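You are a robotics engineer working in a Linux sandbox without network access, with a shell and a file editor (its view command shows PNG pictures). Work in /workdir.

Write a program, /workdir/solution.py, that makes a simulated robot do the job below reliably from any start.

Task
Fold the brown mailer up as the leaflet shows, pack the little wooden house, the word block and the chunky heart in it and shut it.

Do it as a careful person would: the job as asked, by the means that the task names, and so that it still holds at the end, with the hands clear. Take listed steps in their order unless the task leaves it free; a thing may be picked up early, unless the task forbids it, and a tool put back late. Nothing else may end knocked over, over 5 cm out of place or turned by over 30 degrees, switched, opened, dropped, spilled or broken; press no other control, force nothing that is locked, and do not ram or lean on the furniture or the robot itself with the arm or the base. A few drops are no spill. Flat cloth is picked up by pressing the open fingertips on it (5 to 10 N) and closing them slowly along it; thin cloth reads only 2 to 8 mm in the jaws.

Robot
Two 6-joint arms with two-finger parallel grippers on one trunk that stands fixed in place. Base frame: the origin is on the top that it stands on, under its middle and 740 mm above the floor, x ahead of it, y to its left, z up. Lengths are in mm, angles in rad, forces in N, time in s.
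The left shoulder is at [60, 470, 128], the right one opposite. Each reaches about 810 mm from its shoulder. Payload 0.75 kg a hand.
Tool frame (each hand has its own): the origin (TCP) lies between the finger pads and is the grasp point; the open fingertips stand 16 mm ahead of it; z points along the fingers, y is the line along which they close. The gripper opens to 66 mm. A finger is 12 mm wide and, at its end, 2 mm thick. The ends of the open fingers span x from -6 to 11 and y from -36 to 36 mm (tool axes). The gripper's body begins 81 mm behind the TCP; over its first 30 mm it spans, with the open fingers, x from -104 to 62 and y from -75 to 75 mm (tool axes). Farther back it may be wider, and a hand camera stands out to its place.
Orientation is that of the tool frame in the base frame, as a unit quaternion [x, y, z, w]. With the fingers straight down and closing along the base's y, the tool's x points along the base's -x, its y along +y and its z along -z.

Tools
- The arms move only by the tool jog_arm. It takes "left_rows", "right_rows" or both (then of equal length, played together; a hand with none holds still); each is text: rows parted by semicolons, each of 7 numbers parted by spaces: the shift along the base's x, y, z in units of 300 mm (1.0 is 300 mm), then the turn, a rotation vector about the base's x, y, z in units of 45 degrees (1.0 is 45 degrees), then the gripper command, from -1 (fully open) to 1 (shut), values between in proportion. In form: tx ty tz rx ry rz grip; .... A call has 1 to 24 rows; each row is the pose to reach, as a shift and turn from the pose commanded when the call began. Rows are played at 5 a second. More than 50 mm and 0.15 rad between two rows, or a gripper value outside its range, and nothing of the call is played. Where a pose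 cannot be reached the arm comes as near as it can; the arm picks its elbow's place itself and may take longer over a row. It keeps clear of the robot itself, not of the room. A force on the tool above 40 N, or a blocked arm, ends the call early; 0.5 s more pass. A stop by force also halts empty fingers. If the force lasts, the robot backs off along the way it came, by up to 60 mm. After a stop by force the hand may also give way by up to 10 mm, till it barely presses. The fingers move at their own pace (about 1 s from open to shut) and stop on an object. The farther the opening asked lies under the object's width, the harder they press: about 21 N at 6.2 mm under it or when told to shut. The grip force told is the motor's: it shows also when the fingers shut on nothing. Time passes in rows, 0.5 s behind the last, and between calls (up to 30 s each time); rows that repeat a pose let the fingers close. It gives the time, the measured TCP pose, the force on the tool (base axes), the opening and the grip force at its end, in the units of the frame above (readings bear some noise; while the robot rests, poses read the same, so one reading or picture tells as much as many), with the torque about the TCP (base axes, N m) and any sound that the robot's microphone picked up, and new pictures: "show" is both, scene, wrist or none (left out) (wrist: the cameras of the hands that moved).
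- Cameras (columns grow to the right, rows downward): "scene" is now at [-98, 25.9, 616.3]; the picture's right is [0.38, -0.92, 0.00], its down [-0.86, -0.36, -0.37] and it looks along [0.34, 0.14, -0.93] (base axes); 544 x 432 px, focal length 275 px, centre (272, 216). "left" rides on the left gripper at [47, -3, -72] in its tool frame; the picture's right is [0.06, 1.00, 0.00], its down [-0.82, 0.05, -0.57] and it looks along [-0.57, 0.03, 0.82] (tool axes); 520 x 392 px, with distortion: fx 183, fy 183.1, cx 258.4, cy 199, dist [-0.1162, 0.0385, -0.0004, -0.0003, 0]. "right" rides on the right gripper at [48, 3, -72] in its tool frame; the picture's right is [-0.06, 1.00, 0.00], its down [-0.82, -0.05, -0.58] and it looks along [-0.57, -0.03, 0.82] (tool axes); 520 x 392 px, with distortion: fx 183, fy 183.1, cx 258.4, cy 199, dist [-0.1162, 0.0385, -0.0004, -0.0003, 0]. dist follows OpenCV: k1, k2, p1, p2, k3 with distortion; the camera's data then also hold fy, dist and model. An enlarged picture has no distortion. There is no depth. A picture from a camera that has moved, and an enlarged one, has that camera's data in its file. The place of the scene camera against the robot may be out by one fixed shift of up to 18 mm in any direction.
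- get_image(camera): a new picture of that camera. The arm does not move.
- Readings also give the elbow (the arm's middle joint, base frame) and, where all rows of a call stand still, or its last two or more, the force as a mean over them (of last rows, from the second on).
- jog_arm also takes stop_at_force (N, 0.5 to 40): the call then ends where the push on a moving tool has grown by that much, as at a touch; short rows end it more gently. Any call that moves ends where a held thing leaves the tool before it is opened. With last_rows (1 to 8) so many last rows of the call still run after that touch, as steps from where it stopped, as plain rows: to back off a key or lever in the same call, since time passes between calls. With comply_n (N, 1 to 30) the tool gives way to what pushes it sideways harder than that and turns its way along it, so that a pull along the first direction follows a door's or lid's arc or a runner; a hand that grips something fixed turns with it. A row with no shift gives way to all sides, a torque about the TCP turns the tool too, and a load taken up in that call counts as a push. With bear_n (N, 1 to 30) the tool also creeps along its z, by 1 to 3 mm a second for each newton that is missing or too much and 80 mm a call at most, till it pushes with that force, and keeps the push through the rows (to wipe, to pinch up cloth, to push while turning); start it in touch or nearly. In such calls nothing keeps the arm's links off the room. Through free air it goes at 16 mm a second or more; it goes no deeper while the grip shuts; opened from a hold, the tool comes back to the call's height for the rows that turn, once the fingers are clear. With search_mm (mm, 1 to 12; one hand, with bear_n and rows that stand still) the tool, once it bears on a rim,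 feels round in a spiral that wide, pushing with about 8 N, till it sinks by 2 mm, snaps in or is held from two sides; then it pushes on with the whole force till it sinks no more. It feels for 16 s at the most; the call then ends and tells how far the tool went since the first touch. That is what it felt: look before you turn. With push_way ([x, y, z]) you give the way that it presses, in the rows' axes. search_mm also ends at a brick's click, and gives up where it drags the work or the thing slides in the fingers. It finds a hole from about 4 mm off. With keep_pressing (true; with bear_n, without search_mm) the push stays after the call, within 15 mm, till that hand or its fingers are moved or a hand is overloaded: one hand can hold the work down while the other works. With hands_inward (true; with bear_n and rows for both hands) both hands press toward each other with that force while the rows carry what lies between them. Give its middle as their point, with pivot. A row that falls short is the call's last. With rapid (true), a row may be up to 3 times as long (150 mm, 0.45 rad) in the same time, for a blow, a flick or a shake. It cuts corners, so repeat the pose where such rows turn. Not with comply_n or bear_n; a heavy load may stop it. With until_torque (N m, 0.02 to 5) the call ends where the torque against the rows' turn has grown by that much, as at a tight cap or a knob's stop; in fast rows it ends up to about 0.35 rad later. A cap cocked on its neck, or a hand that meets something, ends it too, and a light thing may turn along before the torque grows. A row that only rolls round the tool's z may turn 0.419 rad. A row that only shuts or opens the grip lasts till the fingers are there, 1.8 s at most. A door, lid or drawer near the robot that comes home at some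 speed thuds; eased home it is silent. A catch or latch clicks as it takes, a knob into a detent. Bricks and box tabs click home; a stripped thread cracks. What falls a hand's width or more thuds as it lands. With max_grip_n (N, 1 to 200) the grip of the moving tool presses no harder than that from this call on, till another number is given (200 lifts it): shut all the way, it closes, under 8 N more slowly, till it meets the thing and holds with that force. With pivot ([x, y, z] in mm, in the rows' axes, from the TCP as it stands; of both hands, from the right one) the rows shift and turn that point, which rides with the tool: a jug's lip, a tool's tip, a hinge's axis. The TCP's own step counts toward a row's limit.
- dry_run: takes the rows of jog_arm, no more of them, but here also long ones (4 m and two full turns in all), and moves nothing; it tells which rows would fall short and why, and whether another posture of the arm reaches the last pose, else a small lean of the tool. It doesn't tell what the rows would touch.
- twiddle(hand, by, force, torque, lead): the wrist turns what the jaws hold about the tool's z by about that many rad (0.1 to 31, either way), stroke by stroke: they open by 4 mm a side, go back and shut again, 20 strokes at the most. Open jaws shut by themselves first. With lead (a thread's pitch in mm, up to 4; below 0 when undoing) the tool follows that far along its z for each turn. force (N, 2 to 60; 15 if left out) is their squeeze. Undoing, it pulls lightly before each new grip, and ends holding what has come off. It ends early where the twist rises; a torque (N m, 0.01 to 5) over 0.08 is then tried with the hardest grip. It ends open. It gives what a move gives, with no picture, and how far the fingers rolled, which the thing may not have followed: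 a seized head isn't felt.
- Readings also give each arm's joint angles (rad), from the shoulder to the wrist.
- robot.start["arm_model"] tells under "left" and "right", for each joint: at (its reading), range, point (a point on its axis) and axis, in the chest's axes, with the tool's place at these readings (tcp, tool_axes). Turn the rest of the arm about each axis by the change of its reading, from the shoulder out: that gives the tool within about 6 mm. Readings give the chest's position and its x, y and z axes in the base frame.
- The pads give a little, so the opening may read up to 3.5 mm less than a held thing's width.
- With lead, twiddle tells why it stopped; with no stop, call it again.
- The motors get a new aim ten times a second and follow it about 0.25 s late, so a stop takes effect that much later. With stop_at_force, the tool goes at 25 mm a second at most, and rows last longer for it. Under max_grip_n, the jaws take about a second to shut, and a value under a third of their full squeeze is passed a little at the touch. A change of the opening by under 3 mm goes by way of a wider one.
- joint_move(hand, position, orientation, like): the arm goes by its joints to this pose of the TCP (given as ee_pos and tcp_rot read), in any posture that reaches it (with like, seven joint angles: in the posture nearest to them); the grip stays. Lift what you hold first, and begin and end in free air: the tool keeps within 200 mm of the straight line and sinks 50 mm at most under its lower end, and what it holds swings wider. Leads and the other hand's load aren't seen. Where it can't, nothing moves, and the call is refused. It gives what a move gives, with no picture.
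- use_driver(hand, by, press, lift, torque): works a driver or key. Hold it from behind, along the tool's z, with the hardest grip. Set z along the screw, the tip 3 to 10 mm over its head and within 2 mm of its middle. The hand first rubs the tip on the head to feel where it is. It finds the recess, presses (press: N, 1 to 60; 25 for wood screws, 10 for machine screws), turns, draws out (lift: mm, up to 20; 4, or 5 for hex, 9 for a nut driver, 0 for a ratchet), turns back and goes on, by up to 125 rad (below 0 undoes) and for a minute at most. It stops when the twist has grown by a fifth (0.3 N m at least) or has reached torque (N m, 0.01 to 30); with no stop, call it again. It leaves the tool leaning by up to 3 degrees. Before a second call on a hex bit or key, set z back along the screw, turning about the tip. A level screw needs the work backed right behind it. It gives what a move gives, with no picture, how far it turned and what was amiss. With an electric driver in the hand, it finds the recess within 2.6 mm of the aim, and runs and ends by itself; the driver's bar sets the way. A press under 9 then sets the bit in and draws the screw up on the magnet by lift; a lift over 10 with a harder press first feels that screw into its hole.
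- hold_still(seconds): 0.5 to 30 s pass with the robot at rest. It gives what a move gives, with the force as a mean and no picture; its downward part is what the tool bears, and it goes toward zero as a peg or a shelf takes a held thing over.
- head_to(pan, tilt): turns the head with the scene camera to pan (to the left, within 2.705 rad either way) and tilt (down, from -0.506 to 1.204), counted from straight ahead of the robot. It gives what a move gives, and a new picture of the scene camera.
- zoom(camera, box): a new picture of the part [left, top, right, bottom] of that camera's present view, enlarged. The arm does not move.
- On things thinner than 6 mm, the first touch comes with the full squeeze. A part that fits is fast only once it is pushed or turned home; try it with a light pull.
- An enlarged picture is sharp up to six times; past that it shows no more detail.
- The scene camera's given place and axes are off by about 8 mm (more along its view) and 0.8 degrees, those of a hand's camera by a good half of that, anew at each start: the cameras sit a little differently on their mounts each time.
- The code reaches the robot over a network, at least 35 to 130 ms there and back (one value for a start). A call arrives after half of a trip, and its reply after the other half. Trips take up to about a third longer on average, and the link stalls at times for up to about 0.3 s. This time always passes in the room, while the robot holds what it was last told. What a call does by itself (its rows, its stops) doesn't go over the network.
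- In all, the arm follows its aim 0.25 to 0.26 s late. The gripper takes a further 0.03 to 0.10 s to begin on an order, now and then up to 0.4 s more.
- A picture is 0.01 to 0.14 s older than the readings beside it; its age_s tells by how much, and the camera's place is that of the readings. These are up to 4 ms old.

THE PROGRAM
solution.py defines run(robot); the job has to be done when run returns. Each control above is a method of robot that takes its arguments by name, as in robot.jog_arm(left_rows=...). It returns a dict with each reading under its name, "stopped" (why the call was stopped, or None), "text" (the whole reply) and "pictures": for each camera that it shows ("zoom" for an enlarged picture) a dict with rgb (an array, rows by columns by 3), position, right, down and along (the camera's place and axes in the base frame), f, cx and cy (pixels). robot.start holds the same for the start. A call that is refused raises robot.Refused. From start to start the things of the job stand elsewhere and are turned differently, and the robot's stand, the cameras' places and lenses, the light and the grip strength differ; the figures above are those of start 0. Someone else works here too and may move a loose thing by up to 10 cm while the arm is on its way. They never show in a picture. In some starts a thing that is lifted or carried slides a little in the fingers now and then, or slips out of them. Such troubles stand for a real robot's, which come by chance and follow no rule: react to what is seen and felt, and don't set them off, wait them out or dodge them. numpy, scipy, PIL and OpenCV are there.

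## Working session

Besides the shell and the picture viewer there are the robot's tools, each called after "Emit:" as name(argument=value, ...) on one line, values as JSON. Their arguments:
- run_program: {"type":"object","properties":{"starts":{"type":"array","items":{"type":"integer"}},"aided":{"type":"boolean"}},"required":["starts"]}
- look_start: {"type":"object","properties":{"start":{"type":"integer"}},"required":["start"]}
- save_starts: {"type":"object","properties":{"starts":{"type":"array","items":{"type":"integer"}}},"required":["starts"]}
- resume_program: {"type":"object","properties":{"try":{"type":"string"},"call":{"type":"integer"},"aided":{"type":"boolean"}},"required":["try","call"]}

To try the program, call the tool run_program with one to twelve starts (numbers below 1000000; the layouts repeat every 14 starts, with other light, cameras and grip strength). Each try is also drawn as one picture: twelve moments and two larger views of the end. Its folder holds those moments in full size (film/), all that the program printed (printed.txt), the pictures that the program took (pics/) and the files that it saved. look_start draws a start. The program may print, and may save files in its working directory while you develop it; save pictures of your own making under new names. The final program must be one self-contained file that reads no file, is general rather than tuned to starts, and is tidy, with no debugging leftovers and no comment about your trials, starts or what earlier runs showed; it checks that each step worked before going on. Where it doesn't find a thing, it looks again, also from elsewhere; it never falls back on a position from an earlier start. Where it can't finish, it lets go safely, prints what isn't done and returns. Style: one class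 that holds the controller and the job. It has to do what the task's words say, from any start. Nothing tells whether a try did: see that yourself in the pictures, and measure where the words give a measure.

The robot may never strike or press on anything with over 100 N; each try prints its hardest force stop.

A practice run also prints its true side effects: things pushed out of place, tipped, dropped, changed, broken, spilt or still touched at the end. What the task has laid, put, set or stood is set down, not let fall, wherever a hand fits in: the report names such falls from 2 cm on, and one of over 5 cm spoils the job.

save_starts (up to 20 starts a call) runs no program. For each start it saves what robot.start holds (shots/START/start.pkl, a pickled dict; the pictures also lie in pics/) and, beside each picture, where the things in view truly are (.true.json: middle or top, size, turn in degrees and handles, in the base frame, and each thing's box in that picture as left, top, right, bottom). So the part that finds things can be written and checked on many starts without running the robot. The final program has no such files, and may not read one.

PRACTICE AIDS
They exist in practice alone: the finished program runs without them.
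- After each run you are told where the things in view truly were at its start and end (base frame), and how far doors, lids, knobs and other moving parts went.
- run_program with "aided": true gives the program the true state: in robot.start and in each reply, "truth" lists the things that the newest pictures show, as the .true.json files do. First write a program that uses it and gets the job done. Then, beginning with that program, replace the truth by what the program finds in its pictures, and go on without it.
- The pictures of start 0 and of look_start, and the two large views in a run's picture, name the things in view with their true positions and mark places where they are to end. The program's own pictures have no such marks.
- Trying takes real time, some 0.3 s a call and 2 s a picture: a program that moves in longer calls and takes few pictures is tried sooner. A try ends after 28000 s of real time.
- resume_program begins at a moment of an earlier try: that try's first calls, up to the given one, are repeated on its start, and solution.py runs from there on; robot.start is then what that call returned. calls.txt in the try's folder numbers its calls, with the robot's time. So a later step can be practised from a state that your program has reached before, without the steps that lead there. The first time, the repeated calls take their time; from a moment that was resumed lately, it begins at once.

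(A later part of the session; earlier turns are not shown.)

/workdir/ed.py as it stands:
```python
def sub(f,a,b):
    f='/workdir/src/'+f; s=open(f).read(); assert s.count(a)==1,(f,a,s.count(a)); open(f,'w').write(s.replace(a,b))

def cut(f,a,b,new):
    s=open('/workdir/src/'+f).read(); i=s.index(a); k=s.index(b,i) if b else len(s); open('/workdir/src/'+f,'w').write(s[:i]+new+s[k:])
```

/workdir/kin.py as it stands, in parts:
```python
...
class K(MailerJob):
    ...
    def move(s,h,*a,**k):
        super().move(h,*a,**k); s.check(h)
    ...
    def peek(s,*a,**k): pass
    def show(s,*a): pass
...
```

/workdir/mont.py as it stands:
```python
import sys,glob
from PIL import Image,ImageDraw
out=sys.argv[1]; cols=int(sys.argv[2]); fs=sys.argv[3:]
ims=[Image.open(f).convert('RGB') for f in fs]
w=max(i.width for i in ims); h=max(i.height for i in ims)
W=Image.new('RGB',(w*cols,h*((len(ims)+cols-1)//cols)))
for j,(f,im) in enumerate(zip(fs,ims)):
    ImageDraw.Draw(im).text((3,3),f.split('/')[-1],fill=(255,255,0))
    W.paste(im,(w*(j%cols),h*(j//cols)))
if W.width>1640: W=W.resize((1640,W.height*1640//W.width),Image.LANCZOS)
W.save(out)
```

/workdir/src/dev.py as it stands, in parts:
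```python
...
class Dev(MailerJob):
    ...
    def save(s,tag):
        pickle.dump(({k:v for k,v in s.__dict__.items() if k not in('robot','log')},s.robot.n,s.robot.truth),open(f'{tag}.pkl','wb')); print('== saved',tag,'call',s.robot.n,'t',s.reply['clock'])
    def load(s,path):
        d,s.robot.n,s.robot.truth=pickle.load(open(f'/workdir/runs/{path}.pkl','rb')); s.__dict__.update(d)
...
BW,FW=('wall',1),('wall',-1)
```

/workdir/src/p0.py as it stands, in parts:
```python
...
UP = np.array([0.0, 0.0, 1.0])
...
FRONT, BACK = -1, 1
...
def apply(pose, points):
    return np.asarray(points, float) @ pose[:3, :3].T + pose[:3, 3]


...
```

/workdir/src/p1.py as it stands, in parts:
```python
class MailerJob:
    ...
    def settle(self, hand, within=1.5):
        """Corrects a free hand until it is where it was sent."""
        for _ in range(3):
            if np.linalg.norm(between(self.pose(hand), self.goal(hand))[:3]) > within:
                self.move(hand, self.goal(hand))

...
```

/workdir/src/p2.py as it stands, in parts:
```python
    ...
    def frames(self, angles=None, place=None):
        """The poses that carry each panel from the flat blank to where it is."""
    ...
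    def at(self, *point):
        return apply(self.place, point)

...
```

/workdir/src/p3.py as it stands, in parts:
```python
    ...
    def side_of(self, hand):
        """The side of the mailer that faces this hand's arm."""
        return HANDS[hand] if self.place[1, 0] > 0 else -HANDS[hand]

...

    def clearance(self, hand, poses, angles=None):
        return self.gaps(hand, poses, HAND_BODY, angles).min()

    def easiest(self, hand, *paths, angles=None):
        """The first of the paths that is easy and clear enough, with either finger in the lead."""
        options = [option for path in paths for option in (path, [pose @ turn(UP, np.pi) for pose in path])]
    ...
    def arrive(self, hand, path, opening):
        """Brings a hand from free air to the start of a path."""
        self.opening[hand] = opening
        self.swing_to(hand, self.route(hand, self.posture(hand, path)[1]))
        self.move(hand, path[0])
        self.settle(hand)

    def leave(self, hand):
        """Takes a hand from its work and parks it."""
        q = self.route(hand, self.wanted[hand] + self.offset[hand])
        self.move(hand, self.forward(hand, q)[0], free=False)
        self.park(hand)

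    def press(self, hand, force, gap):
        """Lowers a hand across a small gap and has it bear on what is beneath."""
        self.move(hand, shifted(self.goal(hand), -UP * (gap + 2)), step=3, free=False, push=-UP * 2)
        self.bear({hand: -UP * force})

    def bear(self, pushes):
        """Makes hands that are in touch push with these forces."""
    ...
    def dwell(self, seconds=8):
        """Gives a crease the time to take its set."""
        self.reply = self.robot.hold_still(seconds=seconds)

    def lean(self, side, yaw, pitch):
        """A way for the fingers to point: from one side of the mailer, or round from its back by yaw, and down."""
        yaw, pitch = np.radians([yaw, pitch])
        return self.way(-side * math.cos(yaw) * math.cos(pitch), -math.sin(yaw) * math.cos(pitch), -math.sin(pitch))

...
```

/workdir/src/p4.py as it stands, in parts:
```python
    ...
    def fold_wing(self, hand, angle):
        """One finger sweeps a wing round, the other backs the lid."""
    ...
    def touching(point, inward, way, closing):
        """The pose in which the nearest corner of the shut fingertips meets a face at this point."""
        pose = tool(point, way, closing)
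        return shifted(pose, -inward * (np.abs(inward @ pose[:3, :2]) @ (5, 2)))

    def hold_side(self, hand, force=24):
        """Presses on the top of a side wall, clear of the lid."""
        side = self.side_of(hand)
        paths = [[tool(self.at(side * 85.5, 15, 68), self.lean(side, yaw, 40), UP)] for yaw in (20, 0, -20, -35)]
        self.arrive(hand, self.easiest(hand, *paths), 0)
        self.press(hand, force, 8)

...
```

```bash
cd /workdir && cat src/p4.py src/dev.py src/x.py; cat kin.py ed.py last.sh mk.sh
```

```text
    # The lid

    def crease_tuck(self, hand, angle):
        """Pinches a corner of the tuck flap and turns it over, with the lid held upright by it."""
        side, helper = self.side_of(hand), self.other(hand)
        lid, now = self.angles['lid'], self.angles['tuck']
        paths = []
        for slant, lean in ((50, 0), (62, 0), (50, -15), (62, -15), (40, -20)):
            pointing = -vec(side * math.sin(math.radians(slant)), math.cos(math.radians(slant)), 0)
            grasp = tool(vec(side * 47, 235, CARD / 2), pointing, UP)
            poses = [self.frames({'lid': a, 'tuck': b})['tuck'] @ grasp for a, b in np.linspace((lid, now), (lean, angle), 9)]
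            paths.append([poses[0] @ rigid((0, 0, -50))] + poses)
        self.hold_side(helper); self.peek('held', adopt=False)
        path = self.easiest(hand, *paths)
        self.take_hold(hand, path); self.peek('pinched', adopt=False)
        self.move(hand, path[2:6], step=6, free=False); self.peek('half', adopt=False); self.show(hand)
        self.move(hand, path[6:], step=6, free=False)
        self.dwell(); self.peek('tuck', adopt=False); self.show(hand)
        self.move(hand, path[-2:5:-1], step=6, free=False)
        self.angles['tuck'] = 62
        self.let_go(hand)
        self.release_side(helper)

    def fold_wing(self, hand, angle):
        """One finger sweeps a wing round, the other backs the lid."""
        side, helper = self.side_of(hand), self.other(hand)
        name, frame = ('wing', side), self.frames()['lid']
        now, inward = self.angles[name], frame[:3, 2]
        arc = [(now, 42, 14), *((a, np.interp(a, (60, 120), (41, 37)), 1) for a in np.linspace(now, angle, 12))]
        tips = [self.on_panel(name, a, reach, 163, off) for a, reach, off in arc]
        openings = [max(0, (tip - frame[:3, 3]) @ inward + np.interp(a, (100, 130), (5, 0))) for tip, (a, _, _) in zip(tips, arc)]
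        ways = [frame[:3, :3] @ vec(-side * math.cos(pitch), -math.sin(pitch), 0) for pitch in np.radians((15, 28, 40))]
        path = self.easiest(hand, *([tool(tip - inward * opening / 2, way, inward) for tip, opening in zip(tips, openings)]
                                    for way in ways), angles={name: 90})
        self.hold_side(helper); self.peek('held', adopt=False)
        self.arrive(hand, path, openings[0])
        self.work(hand, path[1:6], openings[1:6]); self.peek('third', adopt=False)
        self.work(hand, path[6:9], openings[6:9]); self.peek('half', adopt=False)
        self.work(hand, path[9:], openings[9:])
        self.dwell(); self.peek('wing', adopt=False); self.show(hand)
        back = [i for i, (a, _, _) in enumerate(arc) if a > 75][-2::-1]
        self.work(hand, [path[i] for i in back], [openings[i] for i in back])
        self.move(hand, shifted(self.goal(hand), self.way(side * 25, 0, 0)), free=False)
        self.angles[name] = 92
        self.leave(hand)
        self.release_side(helper)

    @staticmethod
    def touching(point, inward, way, closing):
        """The pose in which the nearest corner of the shut fingertips meets a face at this point."""
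        pose = tool(point, way, closing)
        return shifted(pose, -inward * (np.abs(inward @ pose[:3, :2]) @ (5, 2)))

    def hold_side(self, hand, force=24):
        """Presses on the top of a side wall, clear of the lid."""
        side = self.side_of(hand)
        paths = [[tool(self.at(side * 85.5, 15, 68), self.lean(side, yaw, 40), UP)] for yaw in (20, 0, -20, -35)]
        self.arrive(hand, self.easiest(hand, *paths), 0)
        self.press(hand, force, 8)

    def release_side(self, hand):
        self.bear({hand: np.zeros(3)})
        self.move(hand, shifted(self.goal(hand), self.way(self.side_of(hand) * 15, 0, 20)), free=False)
        self.leave(hand)

    def tuck_path(self, side, stages, yaw, pitch, top, closing):
        """The poses of a hand that bears on the tuck flap, for angles of the lid and of the flap."""
        poses = []
        for lid, tuck, off in stages:
            frame = self.frames({'lid': lid + 90 - self.angles['wall', BACK], 'tuck': tuck})['tuck']
            way = self.lean(side, *(np.interp(lid + tuck, (80, 150), values) for values in ((0, yaw), (top, pitch))))
            poses.append(self.touching(apply(frame, (-side * 45, 210.8 + 32, -off)), frame[:3, 2], way, closing(way)))
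        return poses

    def shut_lid(self, hand):
        """A fingertip shuts the lid by its flap, folds the flap over the front wall, lifts it and leads it in."""
        side, helper = self.side_of(hand), self.other(hand)
        now = self.angles['lid'] + self.angles['wall', BACK] - 90
        tuck = self.angles['tuck']
        stages = [(now, tuck, 20), *((*stage, 0) for stage in np.linspace((now, tuck), (45, 100), 6)),
                  (49, 108, 0), (53, 113, 0), (59, 112, 0), (64, 109, 0), (68, 106, 0), (68, 106, 20)]
        self.hold_side(helper); self.peek('held', adopt=False); self.show(helper)
        back = self.way(0, 1, 0)
        path = self.easiest(hand, *(self.tuck_path(side, stages, yaw, pitch, top, closing) for top in (70, 50) for yaw, pitch in ((-45, 45), (-45, 55), (-35, 55), (-28, 45))
                                    for closing in (lambda way: np.cross(back, way), lambda way: back)), angles={'lid': 90, 'tuck': 90})
        self.arrive(hand, path, 0)
        for pose, stage in zip(path[1:], stages[1:]):
            self.move(hand, pose, step=3)
            self.settle(hand, 2); self.peek(str(np.round(stage)), adopt=False); self.show(hand)
        self.angles.update({'lid': 69, 'tuck': 100})
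        self.leave(hand)
        self.release_side(helper)

    def press_lid(self, hand):
        """Presses the lid down at its front until it bears."""
        side = self.side_of(hand)
        arc = [self.on_panel('lid', a + 90 - self.angles['wall', BACK], 88, side * 20, off)
               for a, off in ((self.angles['lid'], 15), *((a, 2) for a in np.linspace(self.angles['lid'], 92, 4)))]
        path = self.easiest(hand, *([tool(point, self.lean(side, yaw, pitch), UP) for point in arc] for yaw, pitch in ((-25, 75), (0, 75), (-25, 60))),
                            angles={'lid': 90, 'tuck': 90})
        self.arrive(hand, path, 0)
        self.move(hand, path[1:], step=3, free=False)
        self.dwell(); self.peek('pressed', adopt=False); self.show(hand)
        self.move(hand, path[0], free=False)
        self.angles.update({'lid': 90, 'tuck': 90})
        self.leave(hand)

import pickle, os
np.set_printoptions(precision=1, suppress=True, linewidth=220)
NAMES={'front wall':('wall',-1),'back wall':('wall',1),'lid':'lid','tuck flap':'tuck'}
for _n,_s in (('left',-1),('right',1)):
    NAMES.update({f'{_n} outer wall':('outer',_s),f'{_n} wall top':('top',_s),f'{_n} inner wall':('inner',_s),f'{_n} front ear':('ear',_s,-1),f'{_n} back ear':('ear',_s,1),f'{_n} lid wing':('wing',_s)})
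def short(n):
    if isinstance(n,str): return n
    if n[0]=='wall': return 'FW' if n[1]<0 else 'BW'
    return n[0][0]+('+' if n[1]>0 else '-')+('' if len(n)<3 else 'f' if n[2]<0 else 'b')
class Proxy:
    def __init__(s,r): s._r=r; s.n=0; s.start=r.start; s.Refused=r.Refused; s.truth={}; s.fresh=[]; s.take(r.start)
    def take(s,rep):
        if rep.get('truth'):
            new=[t['name'].replace('brown mailer ','') for t in rep['truth']]; s.fresh=s.fresh+new
            s.truth.update(zip(new,rep['truth']))
    def __getattr__(s,k):
        def f(**kw):
            s.n+=1
            try: rep=getattr(s._r,k)(**kw)
            except s.Refused as e: print('REFUSED',s.n,k,str(e)[:300]); raise
            open('replies.txt','a').write(f'--- {s.n} {k} {kw}\n'+rep['text']+'\n')
            if rep.get('pictures'): s.take(rep)
            for l in rep['text'].split('\n'):
                if not l.startswith(('stops so far','clock','left_','right_','chest','head pan','left joints allow','right joints allow')) and k in('jog_arm','joint_move','hold_still'): print('   >>',s.n,l[:260])
            if rep.get('stopped'): print('   STOP',s.n,str(rep['stopped'])[:160])
            return rep
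        return f
class Dev(MailerJob):
    gauge=np.eye(4); only=()
    def __init__(s,robot):
        s.log=[]; s.robot=Proxy(robot)
        if 'scene' in robot.start.get('pictures',{}) and robot.start['clock']<1: super().__init__(s.robot)
    def save(s,tag):
        pickle.dump(({k:v for k,v in s.__dict__.items() if k not in('robot','log')},s.robot.n,s.robot.truth),open(f'{tag}.pkl','wb')); print('== saved',tag,'call',s.robot.n,'t',s.reply['clock'])
    def load(s,path):
        d,s.robot.n,s.robot.truth=pickle.load(open(f'/workdir/runs/{path}.pkl','rb')); s.__dict__.update(d)
    def true_place(s):
        T=s.robot.truth; t=T['brown mailer']; yaw=np.radians(t['yaw']); P=rigid((*t['centre'][:2],0),UP*yaw)
        L={'front wall':(0,-52.5),'back wall':(0,52.5),'left outer wall':(-90.7,0),'right outer wall':(90.7,0)}
        ks=[k for k in L if k in s.robot.fresh]
        if len(ks)>1:
            a=np.array([L[k] for k in ks]+[(0,0)]); b=np.array([T[k]['pivot'][:2] for k in ks]+[t['centre'][:2]])
            r=least_squares(lambda x:np.r_[(a@rigid(rotvec=UP*x[2])[:2,:2].T+x[:2]-b).ravel(),(x[2]-yaw)*57],[*t['centre'][:2],yaw]).x
            P=rigid((r[0],r[1],0),UP*r[2])
        return P
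    def true_angles(s): return {NAMES[k]:t['now'] for k,t in s.robot.truth.items() if k in NAMES and k in s.robot.fresh}
    def set_gauge(s): s.gauge=s.place@np.linalg.inv(s.true_place()); e=between(s.true_place(),s.place); print('gauge',e[:3],np.degrees(e[5]))
    def peek(s,tag='',*changed,adopt=True,hands=(),**kw):
        s.robot.fresh=[]; before=(s.place.copy(),dict(s.angles)); extra=[s.corrected(s.hand_shot(h)) for h in hands]
        if adopt: cam=s.look(*changed,**kw)
        else: cam=s.corrected(s.scene_shot(s.at(0,25,50),195))
        P=s.gauge@s.true_place(); e=between(before[0],P); A=s.true_angles(); t=s.robot.truth['brown mailer']
        f=lambda A,lim:' '.join(f'{short(k)}={v:.0f}' for k,v in sorted(A.items(),key=lambda kv:short(kv[0])) if abs(v)>lim)
        line=f"#{s.robot.n} {tag}: moved {(s.place[:3,:3].T@e[:3])[:2]} {np.degrees(e[5]):.1f}"+(f" tilt{t['tilt']}" if t['tilt'] else '')
        if adopt:
            e=between(P,s.place); line+=f" SEEN {s.share:.2f} {f(s.angles,3.5)} | ERR {e[:2]} {np.degrees(e[5]):.1f} {f({k:s.angles[k]-v for k,v in A.items()},3.5)}"
        else: line+=' TRUE '+f({k:v for k,v in A.items() if not s.only or short(k) in s.only},2.5)
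        print(line)
        s.log.append((tag,extra+[cam],P,A,before,(s.place.copy(),dict(s.angles)) if adopt else None,changed))
    def show(s,*hands):
        for h in hands:
            I=np.linalg.inv(s.place); e=between(s.goal(h),s.pose(h))
            print(f'    {h[0]} tip',apply(I,s.pose(h)[:3,3]),'err',I[:3,:3]@e[:3],'F',I[:3,:3]@s.force(h),'w',s.width(h),'q',np.degrees(s.joints(h)).round().astype(int))
def run(robot):
    j=Dev(robot)
    try: experiment(j)
    except Failed as e: print('FAILED',e); j.peek('failed',adopt=False); j.show(*HANDS)
    finally:
        if j.log: pickle.dump(j.log,open('log.pkl','wb'))
BW,FW=('wall',1),('wall',-1)

def experiment(j):
    j.load('050_start2/tuck'); self=j; j.only=('lid','tuck','BW','w+','w-')
    j.fold_wing('right',155); j.peek('wing',('wing',1),'lid')
    j.fold_wing('left',155); j.peek('wing',('wing',-1),'lid'); j.save('wing2')
    j.shut_lid('right'); j.peek('tucked','lid','tuck'); j.save('tucked')
"""Offline reach / clearance tester: runs steps without the robot."""
import pickle, numpy as np, solution as S
from solution import *
class R:
    start=pickle.load(open('/workdir/shots/2/start.pkl','rb'))
    class Refused(Exception): pass
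class K(MailerJob):
    def __init__(s,x=215,y=-40,yaw=-90,**ang):
        s.q=None; super().__init__(R); s.q=1; s.place=rigid((x,y,0),UP*np.radians(yaw))
        for k,v in ang.items(): s.angles[[n for n in PANELS if short(n).replace('+','p').replace('-','m')==k][0]]=v
        for h in HANDS: s.park(h)
    def joints(s,h): return s.wanted[h] if s.q else super().joints(h)
    def play(s,aims):
        for h,p in aims.items(): s.aim[h]=p[-1][:6]; s.opening[h]=p[-1][6]
        return True
    def swing_to(s,h,q):
        s.aim[h]=s.wanted[h]=q; s.check(h)
    def send(s,h,q): pass
    def check(s,h):
        l=s.model[h]['range']; q=s.wanted[h]
        if np.minimum(q-l[:,0],l[:,1]-q).min()<0.05: print('      !limit',h,np.degrees(q).round())
    def move(s,h,*a,**k):
        super().move(h,*a,**k); s.check(h)
    def dwell(s,*a): pass
    def peek(s,*a,**k): pass
    def show(s,*a): pass
    def do(s,name,*a,**k):
        print(name,a)
        try: getattr(s,name)(*a,**k)
        except Failed as e: print('   FAILED',e)
        for h in HANDS: s.park(h)
def sub(f,a,b):
    f='/workdir/src/'+f; s=open(f).read(); assert s.count(a)==1,(f,a,s.count(a)); open(f,'w').write(s.replace(a,b))

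def cut(f,a,b,new):
    s=open('/workdir/src/'+f).read(); i=s.index(a); k=s.index(b,i) if b else len(s); open('/workdir/src/'+f,'w').write(s[:i]+new+s[k:])
#!/bin/bash
# last.sh run n cols [skip]: montage of the last n pictures
cd /workdir; python3 mont.py v/a.png ${3:-3} $(ls runs/$1/pics/*.png | head -n -${4:-0} | tail -$2)
#!/bin/bash
cd /workdir; cat src/p0.py src/p1.py src/p2.py src/p2b.py src/p3.py src/p4.py src/dev.py src/x.py > solution.py; python3 -c "import solution"
```

```bash
cd /workdir && cat runs/051_start2/printed.txt | cut -c1-220 | tail -70; ls runs/051_start2/pics | tail -30; ./last.sh 051_start2 16 4
```

```text
    easiest right *0.2/37 0.2/35
    easiest left 0.3/7:w-@0 0.3/7:w-@0 0.8/22 0.8/25 0.6/43 *0.5/44
#578 held: moved [-0.6 -0.6] -0.3 tilt2 TRUE BW=86 tuck=69 w-=-5
#590 third: moved [-2.2 -3.3] -1.3 tilt2 TRUE lid=5 w+=31 w-=-5
#594 half: moved [-2.5 -4.9] -2.0 tilt2 TRUE lid=4 w+=82 w-=-5
#600 wing: moved [-2.  -2.6] -0.4 tilt2 TRUE lid=-4 tuck=69 w+=160 w-=-5
    r tip [ 47.   51.3 112.2] err [-0.   1.1 -0. ] F [ 2.6 -2.6  1.2] w 19.0 q [ 42  16 125 -77 -61  40]
    route left 0.72/11:w-@11 9.00/54:o-@0 3.96/52:o-@0 9.00/52:o-@0 9.00/54:o-@0 9.00/35:o-@0 9.00/54:o-@0 7.04/54:o-@0 1.88/32:o-@0
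#621 wing: moved [-2.8 -3.2] -0.0 SEEN 0.93 BW=91 FW=88 e+b=88 e+f=86 e-b=90 e-f=92 i+=89 i-=93 o+=89 o-=89 t+=89 t-=89 tuck=68 w+=95 w-=-6 | ERR [0.4 0. ] -0.2 i+=4 i-=9 t+=-4 t-=-6
    easiest left 0.3/34 *0.3/37
    easiest right *0.2/39 0.2/39
#627 held: moved [ 0.5 -0.1] 0.1 tilt4 TRUE BW=90 tuck=69 w+=95
#637 third: moved [2.1 0.2] 0.2 tilt3 TRUE w+=95 w-=-4
#641 half: moved [2.5 0.4] 0.2 tilt3 TRUE w+=95 w-=-4
#647 wing: moved [3.2 0.3] 0.4 tilt3 TRUE w+=95 w-=-4
    l tip [-47.1  45.5 112.7] err [-0.1  1.5  0.6] F [-2.2 -0.4  1.3] w 19.3 q [ 58   5 142 -23 -44  13]
#667 wing: moved [4.  0.8] 0.2 SEEN 0.87 BW=92 FW=88 e+b=88 e+f=87 e-b=90 e-f=92 i+=89 i-=94 o+=89 o-=89 t+=90 t-=88 tuck=68 w+=95 w-=126 | ERR [ 0.2 -0.2] 0.2 i+=4 i-=10 t+=-5 t-=-7 w-=131
== saved wing2 call 667 t 1782.5
    easiest left 0.3/38 *0.3/38
#673 held: moved [-0.2  0.2] -0.5 tilt1 TRUE BW=90 tuck=68 w+=95 w-=-6
    l tip [-85.   14.8  59.7] err [-1.1  0.  -0.4] F [ 2.  -1.2 26.4] w 0.0 q [ 55   3 135  92  30 -32]
    easiest right 0.9/47 9.0/47 9.0/29 3.7/50 0.7/65 9.0/65 9.0/42 2.5/59 *0.6/60 9.0/60
#678 [ 1. 68.  0.]: moved [-0.2  0.5] -0.4 tilt1 TRUE BW=90 tuck=73 w+=95 w-=-6
    r tip [-45.3  20.6 173.4] err [-0.3  0.4 -1.2] F [-8.7  5.4  2.3] w 0.1 q [70 22 70 11 70 53]
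#680 [10. 75.  0.]: moved [-0.4  0.5] -0.6 tilt1 TRUE BW=90 lid=6 tuck=82 w+=95 w-=-8
    r tip [-44.4   2.3 163.7] err [ 0.5  0.4 -0.3] F [-7.3  5.5  3.4] w 0.1 q [72 18 77 11 64 54]
#683 [19. 81.  0.]: moved [-0.6  0.5] -0.5 tilt1 TRUE BW=90 tuck=69 w+=95 w-=-8
    r tip [-44.8 -13.6 152.5] err [ 0.1 -0.1  0.6] F [-5.3  3.4  1.3] w 0.1 q [74 14 86  9 55 57]
#687 [27. 87.  0.]: moved [-0.8  0.9] -0.3 tilt1 TRUE BW=90 tuck=69 w+=95 w-=-8
    r tip [-46.  -26.  139.1] err [-1.   0.3  0.7] F [-2.5  1.1 -2.2] w 0.1 q [77 12 94  5 45 62]
#689 [36. 94.  0.]: moved [-0.8  0.9] -0.3 tilt1 TRUE BW=90 tuck=69 w+=95 w-=-8
    r tip [-45.2 -35.8 123.5] err [-0.2  0.5  0.3] F [-7.1  3.2  0. ] w 0.1 q [ 80  10 100  -2  38  69]
#691 [ 45. 100.   0.]: moved [-1.1  0.9] -0.3 tilt1 TRUE BW=90 tuck=69 w+=95 w-=-8
    r tip [-44.6 -43.5 106.4] err [ 0.4 -0.3 -0.6] F [-6.   2.3 -1.2] w 0.1 q [ 84  10 105 -14  31  84]
#694 [ 49 108   0]: moved [-1.   1.1] -0.6 tilt1 TRUE BW=90 tuck=69 w+=95 w-=-8
    r tip [-45.2 -43.2  96.9] err [-0.2 -0.2 -0.9] F [1.9 0.3 1.7] w 0.1 q [ 84  11 107 -20  29  89]
#696 [ 53 113   0]: moved [-1.   1.1] -0.6 tilt1 TRUE BW=90 tuck=69 w+=95 w-=-8
    r tip [-45.1 -43.4  91.4] err [-0.1 -0.   1.5] F [-0.6 -0.2  2.9] w 0.1 q [ 84  11 107 -20  28  90]
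#698 [ 59 112   0]: moved [-1.   1.1] -0.6 tilt1 TRUE BW=90 tuck=69 w-=-8
    r tip [-45.  -46.4  81.3] err [-0.   0.3  1.2] F [-1.5  0.2  3. ] w 0.1 q [ 85  12 108 -22  26  92]
#700 [ 64 109   0]: moved [-1.   1.1] -0.6 tilt1 TRUE BW=90 tuck=69 w-=-8
    r tip [-44.6 -49.7  71.8] err [ 0.4  0.2 -0.2] F [-0.9  1.2  3.6] w 0.1 q [ 85  13 109 -24  25  95]
#702 [ 68 106   0]: moved [-1.   1.4] -0.5 tilt1 TRUE BW=90 tuck=75 w-=-8
    r tip [-44.8 -52.3  66.1] err [ 0.2 -0.1  0.7] F [-1.3  0.5  4.2] w 0.1 q [ 86  13 110 -26  23  96]
#707 [ 68 106  20]: moved [-1.   1.4] -0.5 tilt1 TRUE BW=90 tuck=69 w-=-8
    r tip [-45.2 -73.5  68. ] err [-0.2 -1.4  0.5] F [-3.1  0.  -2.8] w 0.1 q [ 89  12 111 -28  25 101]
#721 tucked: moved [-1.2  1.7] -0.4 SEEN 0.74 BW=92 FW=88 e+b=88 e+f=87 e-b=90 e-f=93 i+=90 i-=94 lid=62 o+=88 o-=90 t+=90 t-=87 tuck=102 w+=95 w-=126 | ERR [-0.2  0.8] -0.0 i+=4 i-=10 t+=-4 t-=-8 w-=134
== saved tucked call 721 t 1870.2
757_zoom.json
757_zoom.png
759_zoom.json
759_zoom.png
762_zoom.json
762_zoom.png
766_zoom.json
766_zoom.png
768_zoom.json
768_zoom.png
770_zoom.json
770_zoom.png
774_zoom.json
774_zoom.png
776_zoom.json
776_zoom.png
778_zoom.json
778_zoom.png
780_zoom.json
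780_zoom.png
782_zoom.json
782_zoom.png
787_zoom.json
787_zoom.png
799_zoom.json
799_zoom.png
800_zoom.json
800_zoom.png
801_zoom.json
801_zoom.png
```

View /workdir/v/a.png

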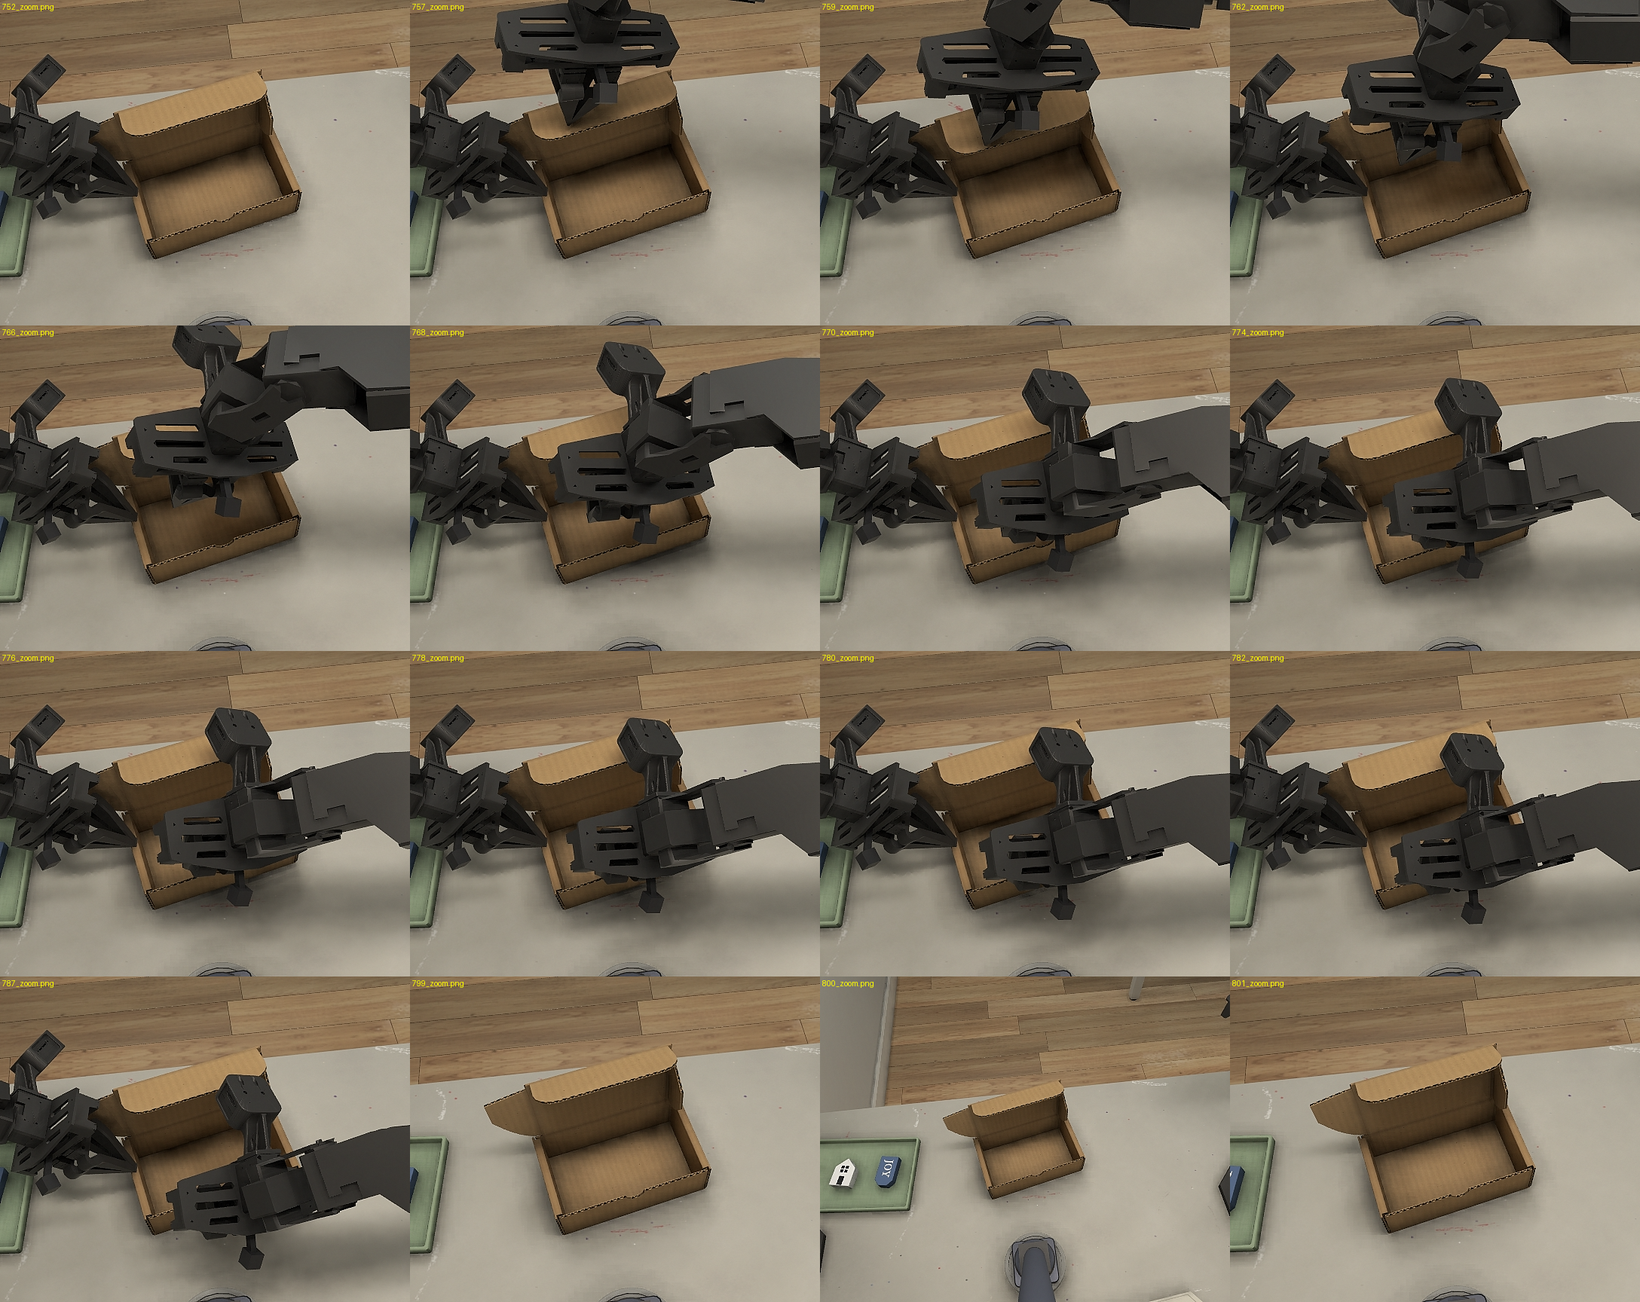

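```bash
cd /workdir
cat > e_.py <<'E'
from ed import sub,cut
sub('p3.py','''    def clearance(self, hand, poses, angles=None):
        return''','''    def clearance(self, hand, poses, angles=None):
        """The least gap along a path. A list of angles tells the mailer's shape at each pose."""
        if isinstance(angles, list):
            return min(self.clearance(hand, [pose], shape) for pose, shape in zip(poses, angles))
        return''')
sub('p3.py','''    def press(self, hand, force, gap):''','''    def press(self, hand, force, gap, sideways=0):''')
sub('p3.py','''        self.bear({hand: -UP * force})

    def bear''','''        self.bear({hand: sideways - UP * force})

    def bear''')
sub('p4.py','''arc = [(now, 42, 14), *((a, np.interp(a, (60, 120), (41, 37)), 1) for a in np.linspace(now, angle, 12))]''',
 '''arc = [(now, 34, 24), *((a, np.interp(a, (20, 70), (34, 37)), 1) for a in np.linspace(now, angle, 12))]''')
sub('p4.py','''    def hold_side(self, hand, force=24):''','''    def hold_side(self, hand, along=15, force=24):''')
sub('p4.py','''self.at(side * 85.5, 15, 68)''','''self.at(side * 86, along, 68)''')
sub('p4.py','''        self.press(hand, force, 8)

    def release_side''','''        self.press(hand, force, 8, self.way(-side * force / 8, 0, 0))

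    def release_side''')
cut('p4.py','    def tuck_path',None,'''    def push_lid(self, hand, angle):
        """A fingertip pushes the lid down to an angle and keeps it there for a while."""
        side, now, slant = self.side_of(hand), self.angles['lid'], self.angles['wall', BACK] - 90
        stages = [(now, 22), *((a, 0) for a in np.linspace(now, angle - slant, 2 + int(abs(angle - now) / 12)))]
        paths = []
        for yaws, pitches in (((45, 0), (30, 62)), ((55, 10), (25, 70)), ((40, -10), (40, 50))):
            for across in (True, False):
                paths.append([])
                for lid, off in stages:
                    frame = self.frames({'lid': lid})['lid']
                    way = self.lean(side, *(np.interp(lid, (0, 70), values) for values in (yaws, pitches)))
                    closing = np.cross(frame[:3, 2], way) if across else frame[:3, 2]
                    paths[-1].append(self.touching(apply(frame, (-side * 30, 192, -off)), frame[:3, 2], way, closing))
        path = self.easiest(hand, *paths, angles=[{'lid': lid} for lid, _ in stages])
        self.arrive(hand, path, 0)
        half = len(path) // 2
        self.move(hand, path[1:half + 1], step=5, free=False); self.peek('half', adopt=False); self.show(hand)
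        self.move(hand, path[half + 1:], step=5, free=False); self.peek('down', adopt=False); self.show(hand)
        self.dwell(); self.peek('down', adopt=False); self.show(hand)
        self.move(hand, [pose for pose, (lid, _) in zip(path, stages) if lid > 30][::-1], step=8, free=False)
        self.angles['lid'] = max(now, 44)
        self.leave(hand)

    def tuck_in(self, hand):
        """A fingertip on the tuck flap turns it inward over the front wall and leads it down behind that."""
        side, slant = self.side_of(hand), self.angles['wall', BACK] - 90
        now, tuck = self.angles['lid'] + slant, self.angles['tuck']
        stages = [(now, tuck, 20), *((*stage, 0) for stage in np.linspace((now, tuck), (51, 106), 5)),
                  (54, 113, 0), (60, 112, 0), (65, 109, 0), (70, 105, 0), (70, 105, 20)]
        shapes = [{'lid': lid - slant, 'tuck': tuck} for lid, tuck, _ in stages]
        back, paths = self.way(0, 1, 0), []
        for yaw, pitch in ((-45, 45), (-45, 55), (-35, 55), (-28, 45)):
            for across in (True, False):
                paths.append([])
                for shape, (lid, tuck, off) in zip(shapes, stages):
                    frame = self.frames(shape)['tuck']
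                    way = self.lean(side, *(np.interp(lid + tuck, (100, 150), values) for values in ((-15, yaw), (60, pitch))))
                    paths[-1].append(self.touching(apply(frame, (-side * 45, 210.8 + 28, -off)), frame[:3, 2], way,
                                                   np.cross(back, way) if across else back))
        path = self.easiest(hand, *paths, angles=shapes)
        self.arrive(hand, path, 0)
        for pose, stage in zip(path[1:], stages[1:]):
            self.move(hand, pose, step=3)
            self.settle(hand, 2); self.peek(str(np.round(stage)), adopt=False); self.show(hand)
        self.angles.update({'lid': 69, 'tuck': 100})
        self.leave(hand)
''')
E
python3 e_.py && cat > src/x.py <<'E'

def experiment(j):
    j.load('050_start2/tuck'); self=j; j.only=('lid','tuck','BW','w+','w-')
    j.fold_wing('right',155); j.peek('wing',('wing',1),'lid')
    j.fold_wing('left',155); j.peek('wing',('wing',-1),'lid'); j.save('wing2')
    j.hold_side('left',5); j.peek('held',adopt=False)
    j.push_lid('right',78); j.peek('lid','lid','tuck'); j.save('lid')
    j.tuck_in('right'); j.peek('tucked','lid','tuck'); j.save('tucked')
    j.push_lid('right',92); j.release_side('left'); j.peek('shut',adopt=False); j.dwell(20); j.peek('shut',adopt=False)
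E
./mk.sh && cat > t.py <<'E'
from kin import *
base=dict(FW=89,BW=91,epb=88,emb=88,epf=88,emf=88,op=90,om=90,tp=90,tm=90,ip=90,im=90,wp=95,wm=95,tuck=66)
for x,y,yaw in ((215,-40,-90),(215,-40,-78),(200,-60,-95),(230,-30,-100)):
    j=K(x,y,yaw,**base); j.hold_side('left',5); j.push_lid('right',78); j.tuck_in('right'); j.push_lid('right',92)
E
python3 t.py
```

```text
    easiest left 0.2/41 *0.2/41
    easiest right 0.6/28 *0.3/29
    easiest right 9.0/37 9.0/37 1.7/30 1.7/35 9.0/39 9.0/39 1.3/37 1.1/38 9.0/34 9.0/34 2.6/27 0.7/31 9.0/23 3.5/23 3.7/17 *0.6/22
    easiest right 0.6/36 *0.3/50
    easiest left 0.3/41 *0.3/41
    easiest right 0.6/28 *0.3/29
    easiest right 9.0/37 1.2/37 9.0/30 *0.6/35
    easiest right 0.4/36 *0.3/50
    easiest left 0.2/41 *0.2/41
    easiest right 1.1/28 *0.3/29
    easiest right 9.0/37 9.0/37 6.4/30 6.3/35 9.0/39 9.0/39 2.2/37 2.1/38 9.0/34 9.0/34 1.0/27 1.0/31 9.0/23 9.0/23 0.8/17 *0.8/22
    easiest right 1.1/36 *0.3/50
    easiest left 0.2/41 *0.2/41
    easiest right 2.6/28 *0.3/29
    easiest right 9.0/37 9.0/37 1.0/30 9.0/35 9.0/39 9.0/39 0.7/37 9.0/38 9.0/34 9.0/34 0.7/27 9.0/31 9.0/23 9.0/23 *0.6/17 9.0/22
    easiest right 2.5/36 *0.3/50
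```

Emit:
resume_program(try="050_start2", call=567, aided=true)

```text
start 2: the program ran to its end; ended at 2009 s after 191 calls; force stops 0; side effects: none; picture: runs/052_start2/film.png
truly, at the start (base frame, mm): brown mailer middle [222.0, -42.0, 2.0], turned 91.0 degrees; little wooden house middle [217.0, 343.0, 13.0], turned -102.0 degrees; brown mailer inside top [218.0, -42.0, 3.0], turned 91.0 degrees; word block middle [209.0, 264.0, 13.0], turned 169.0 degrees; chunky heart middle [225.0, 424.0, 13.0], turned -178.0 degrees; brown mailer front wall middle [303.0, -41.0, 2.0], turned to 0.0 degrees (shut 90.0, open 0.0); brown mailer right front ear middle [300.0, 70.0, 2.0], turned to -0.0 degrees (shut 90.0, open 0.0); brown mailer right outer wall middle [221.0, 78.0, 2.0], turned to -0.0 degrees (shut 90.0, open 0.0); brown mailer right wall top middle [220.0, 110.0, 2.0], turned to 0.0 degrees (shut 90.0, open 0.0); brown mailer right inner wall middle [220.0, 141.0, 2.0], turned to 0.0 degrees (shut 90.0, open 0.0); brown mailer left front ear middle [303.0, -151.0, 2.0], turned to -0.0 degrees (shut 90.0, open 0.0); brown mailer back wall middle [141.0, -43.0, 2.0], turned to -0.0 degrees (shut 90.0, open 0.0); brown mailer right back ear middle [141.0, 68.0, 2.0], turned to 0.0 degrees (shut 90.0, open 0.0); brown mailer left outer wall middle [224.0, -161.0, 2.0], turned to -0.0 degrees (shut 90.0, open 0.0); brown mailer left wall top middle [224.0, -193.0, 2.0], turned to 0.0 degrees (shut 90.0, open 0.0); brown mailer left back ear middle [144.0, -153.0, 2.0], turned to 0.0 degrees (shut 90.0, open 0.0)
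truly, at the end (base frame, mm): brown mailer middle [202.0, -7.0, 2.0], turned -77.0 degrees; little wooden house middle [217.0, 343.0, 13.0], turned -102.0 degrees; brown mailer inside top [206.0, -6.0, 3.0], turned -77.0 degrees; word block middle [209.0, 263.0, 13.0], turned 169.0 degrees; chunky heart middle [225.0, 423.0, 13.0], turned -178.0 degrees; order tray middle [217.0, 343.0, 8.0], turned 174.0 degrees; brown mailer right wall top middle [222.0, -92.0, 58.0], turned to 94.3 degrees (shut 90.0, open 0.0); brown mailer right lid wing middle [221.0, -83.0, 73.0], turned to 93.8 degrees (shut 90.0, open 0.0); brown mailer right outer wall middle [223.0, -96.0, 30.0], turned to 89.5 degrees (shut 90.0, open 0.0); brown mailer right front ear middle [193.0, -99.0, 29.0], turned to 89.4 degrees (shut 90.0, open 0.0); brown mailer right inner wall middle [221.0, -89.0, 30.0], turned to 85.0 degrees (shut 90.0, open 0.0); brown mailer left lid wing middle [186.0, 71.0, 73.0], turned to 90.4 degrees (shut 90.0, open 0.0); brown mailer left wall top middle [183.0, 79.0, 58.0], turned to 95.0 degrees (shut 90.0, open 0.0); brown mailer left back ear middle [212.0, 85.0, 29.0], turned to 89.4 degrees (shut 90.0, open 0.0); brown mailer left outer wall middle [182.0, 82.0, 30.0], turned to 89.5 degrees (shut 90.0, open 0.0); brown mailer left inner wall middle [183.0, 75.0, 30.0], turned to 84.3 degrees (shut 90.0, open 0.0)
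truly, parts that move: brown mailer front wall turns from 90 (shut) to 0 (open) degrees: 0 at the start, 0 to 89.6 on the way, 89.3 at the end; brown mailer right front ear turns from 90 (shut) to 0 (open) degrees: -0 at the start, -0 to 89.5 on the way, 89.4 at the end; brown mailer right outer wall turns from 90 (shut) to 0 (open) degrees: -0 at the start, -0 to 89.9 on the way, 89.5 at the end; brown mailer right wall top turns from 90 (shut) to 0 (open) degrees: 0 at the start, 0 to 95.1 on the way, 94.3 at the end; brown mailer right inner wall turns from 90 (shut) to 0 (open) degrees: 0 at the start, 0 to 85.4 on the way, 85 at the end; brown mailer left front ear turns from 90 (shut) to 0 (open) degrees: -0 at the start, -0 to 90.1 on the way, 89.4 at the end; brown mailer back wall turns from 90 (shut) to 0 (open) degrees: -0 at the start, -0 to 91.4 on the way, 87.9 at the end; brown mailer right back ear turns from 90 (shut) to 0 (open) degrees: 0 at the start, 0 to 0 on the way, 0 at the end
1] -0.4 tilt1 TRUE BW=91 lid=51 tuck=82 w+=94 w-=90
    r tip [-46.2 -52.1 108.1] err [-1.2 -1.2  0.1] F [-5.4  0.8 -0.1] w 0.0 q [ 83   8 110  -8  20 -10]
#705 [50. 95.  0.]: moved [ 1.4 -0.1] -0.4 tilt1 TRUE BW=91 lid=58 tuck=84 w+=94 w-=90
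    r tip [-44.9 -49.5 103.4] err [ 0.1 -1.8  0.7] F [-1.5 -2.   0.4] w 0.0 q [ 84   8 114 -23  15   6]
#709 [ 51. 106.   0.]: moved [1.1 0.9] -0.0 tilt1 TRUE BW=88 lid=70 tuck=83 w+=94 w-=90
    r tip [-45.8 -44.7  98.8] err [-0.8 -1.3  0.6] F [-1.5 -5.2  6.2] w 0.0 q [ 84   9 115 -32  12  16]
#712 [ 54 113   0]: moved [0.8 2.4] 1.0 TRUE BW=85 lid=77 tuck=80 w+=94 w-=90
    r tip [-44.9 -43.3  91. ] err [ 0.1 -1.5 -0.7] F [ 1.7 -8.4  5.6] w 0.0 q [ 84   9 115 -32  11  16]
#714 [ 60 112   0]: moved [1.  3.3] 1.0 TRUE BW=85 lid=81 tuck=71 w+=94 w-=90
    r tip [-44.9 -44.6  83.9] err [0.1 0.4 1.9] F [-1.1 -7.   5.7] w 0.0 q [ 84  10 116 -39  11  23]
#717 [ 65 109   0]: moved [0.8 3.4] 1.0 TRUE BW=85 lid=88 tuck=51 w+=94 w-=90
    r tip [-44.7 -46.6  74.4] err [0.3 1.5 0.5] F [ 1.7 -2.7  6.6] w 0.0 q [ 84  11 117 -46   9  30]
#722 [ 70 105   0]: moved [0.5 3.5] 1.3 TRUE BW=85 lid=90 tuck=36 w+=94 w-=90
    r tip [-45.5 -50.4  68.6] err [-0.5  0.5  2.9] F [ 6.8 -4.6 14. ] w 0.0 q [ 85  12 118 -54   8  39]
#727 [ 70 105  20]: moved [0.5 3.5] 1.3 TRUE BW=87 lid=72 tuck=71 w+=94 w-=90
    r tip [-44.8 -71.1  64.3] err [ 0.2 -0.3 -3.2] F [-2.1  0.3 -1.4] w 0.0 q [ 88  11 119 -59  10  46]
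    route right 0.78/36:tuck@0 0.79/43:tuck@0 0.79/45:tuck@0 0.76/27:tuck@0 0.99/39:tuck@0 0.96/2:lid@3 5.96/19:tuck@0 0.79/46:tuck@0 0.76/38:tuck@0
#735 tucked: moved [0.6 3.5] 1.3 SEEN 0.62 BW=88 FW=87 e+b=88 e+f=81 e-b=71 e-f=78 i+=61 i-=92 lid=63 o+=88 o-=91 t+=23 t-=91 tuck=96 w+=74 w-=94 | ERR [0.2 0.7] 0.0 e-b=-18 e-f=-11 i-=8 lid=9 t-=-4 tuck=28 w+=-20
== saved tucked call 735 t 1921.0
    easiest right 0.4/36 *0.2/38
#740 half: moved [ 0.7 -0.4] -0.0 TRUE BW=87 lid=76 tuck=68 w+=94 w-=90
    r tip [-29.3 -21.8  88.4] err [0.7 0.9 0. ] F [-0.8  1.   3.1] w 0.0 q [ 71  15  99  21  42 -11]
#742 down: moved [ 0.4 -0.4] -0.1 TRUE BW=87 lid=89 tuck=34 w+=94 w-=90
    r tip [-33.1 -29.5  68.5] err [-3.1 -1.3  8.9] F [ 4.4 -1.2 11.2] w 0.0 q [ 72  17 102  23  37 -52]
#744 down: moved [ 0.4 -0.4] -0.1 TRUE BW=87 lid=90 tuck=27 w+=94 w-=90
    r tip [-32.9 -29.9  67.5] err [-2.9 -1.7  7.9] F [ 2.6 -2.1 11.5] w 0.0 q [ 72  17 102  23  37 -52]
#756 shut: moved [ 0.3 -0.1] -0.0 TRUE w+=94 w-=90
#758 shut: moved [ 0.3 -0.1] -0.0 TRUE w+=94 w-=90
```

```bash
cd /workdir && cat runs/052_start2/printed.txt | cut -c1-200 | head -48 | tail -38; ./last.sh 052_start2 24 6 2
```

```text
    easiest right *0.2/40 0.2/40
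#626 held: moved [-0.1 -0.2] 0.3 tilt1 TRUE BW=89 tuck=68 w+=94
#636 third: moved [ 0.3 -1.3] 0.8 tilt2 TRUE lid=6 w+=94 w-=33
#640 half: moved [ 0.9 -2.1] 1.1 tilt3 TRUE lid=3 w+=94 w-=88
#646 wing: moved [ 1.2 -0.5] 0.5 tilt3 TRUE tuck=68 w+=94 w-=153
    l tip [-46.2  45.2 111.1] err [ 0.8 -0.3 -1.1] F [-3.1 -1.   1.5] w 19.0 q [ 58   6 142 -23 -45  13]
#666 wing: moved [ 1.5 -0.5] -0.4 SEEN 0.92 BW=92 FW=88 e+b=88 e+f=86 e-b=90 e-f=92 i+=89 i-=94 o+=89 o-=89 t+=89 t-=89 tuck=68 w+=94 w-=90 | ERR [ 0.2 -0.2] 0.2 i+=5 i-=9 t+=-6 t-=-6
== saved wing2 call 666 t 1781.2
    easiest left 0.3/40 *0.3/40
#673 held: moved [-0.4 -0.1] -0.2 tilt1 TRUE BW=91 tuck=68 w+=94 w-=91
    easiest right 0.5/26 *0.4/28
#679 half: moved [-0.7 -0.4] -0.4 tilt1 TRUE BW=91 lid=33 tuck=68 w+=94 w-=91
    r tip [-28.1  12.4 128.9] err [ 1.9  4.  -1. ] F [-5.9  7.7  0.3] w 0.0 q [ 58  19  93  50  58 -16]
#682 down: moved [-1.  -0.7] -0.6 tilt1 TRUE BW=91 lid=77 tuck=68 w+=94 w-=91
    r tip [-29.4 -28.1  81.8] err [0.6 1.6 2.1] F [0.3 0.4 4.1] w 0.0 q [ 72  15 101  21  39 -20]
#684 down: moved [-1.5 -0.7] -0.9 tilt1 TRUE BW=91 lid=78 tuck=68 w+=94 w-=90
    r tip [-29.3 -28.6  79.1] err [ 0.7  1.  -0.6] F [0.9 1.3 4.8] w 0.0 q [ 73  15 102  20  39 -21]
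#693 lid: moved [-1.7 -0.7] -1.1 tilt1 SEEN 0.72 BW=92 FW=89 e+b=88 e+f=87 e-b=90 e-f=91 i+=91 i-=95 lid=46 o+=88 o-=93 t+=90 t-=89 tuck=60 w+=95 w-=91 | ERR [0.4 1.7] 0.5 i-=10 t-=-6 tuck=-8
== saved lid call 693 t 1849.0
    easiest right 9.0/37 9.0/37 9.0/31 9.0/35 9.0/39 9.0/39 9.0/37 9.0/38 9.0/34 9.0/34 9.0/27 1.6/31 9.0/23 9.0/23 9.0/17 *0.9/22
#698 [49. 60.  0.]: moved [ 1.4 -0.1] -0.4 tilt1 TRUE BW=91 lid=47 tuck=68 w+=94 w-=90
    r tip [-45.6 -53.7 119.3] err [-0.6  0.1 -0.8] F [-1.1 -0.2  2.6] w 0.0 q [ 81  10 103   3  34 -22]
#700 [49. 72.  0.]: moved [ 1.4 -0.1] -0.4 tilt1 TRUE BW=91 lid=49 tuck=73 w+=94 w-=90
    r tip [-45.5 -54.1 113.4] err [-0.5 -1.2 -0.5] F [-6.1  1.3 -0.6] w 0.0 q [ 82   9 107  -1  27 -18]
#702 [50. 83.  0.]: moved [ 1.4 -0.1] -0.4 tilt1 TRUE BW=91 lid=51 tuck=82 w+=94 w-=90
    r tip [-46.2 -52.1 108.1] err [-1.2 -1.2  0.1] F [-5.4  0.8 -0.1] w 0.0 q [ 83   8 110  -8  20 -10]
#705 [50. 95.  0.]: moved [ 1.4 -0.1] -0.4 tilt1 TRUE BW=91 lid=58 tuck=84 w+=94 w-=90
    r tip [-44.9 -49.5 103.4] err [ 0.1 -1.8  0.7] F [-1.5 -2.   0.4] w 0.0 q [ 84   8 114 -23  15   6]
#709 [ 51. 106.   0.]: moved [1.1 0.9] -0.0 tilt1 TRUE BW=88 lid=70 tuck=83 w+=94 w-=90
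    r tip [-45.8 -44.7  98.8] err [-0.8 -1.3  0.6] F [-1.5 -5.2  6.2] w 0.0 q [ 84   9 115 -32  12  16]
#712 [ 54 113   0]: moved [0.8 2.4] 1.0 TRUE BW=85 lid=77 tuck=80 w+=94 w-=90
    r tip [-44.9 -43.3  91. ] err [ 0.1 -1.5 -0.7] F [ 1.7 -8.4  5.6] w 0.0 q [ 84   9 115 -32  11  16]
#714 [ 60 112   0]: moved [1.  3.3] 1.0 TRUE BW=85 lid=81 tuck=71 w+=94 w-=90
    r tip [-44.9 -44.6  83.9] err [0.1 0.4 1.9] F [-1.1 -7.   5.7] w 0.0 q [ 84  10 116 -39  11  23]
#717 [ 65 109   0]: moved [0.8 3.4] 1.0 TRUE BW=85 lid=88 tuck=51 w+=94 w-=90
    r tip [-44.7 -46.6  74.4] err [0.3 1.5 0.5] F [ 1.7 -2.7  6.6] w 0.0 q [ 84  11 117 -46   9  30]
#722 [ 70 105   0]: moved [0.5 3.5] 1.3 TRUE BW=85 lid=90 tuck=36 w+=94 w-=90
    r tip [-45.5 -50.4  68.6] err [-0.5  0.5  2.9] F [ 6.8 -4.6 14. ] w 0.0 q [ 85  12 118 -54   8  39]
```

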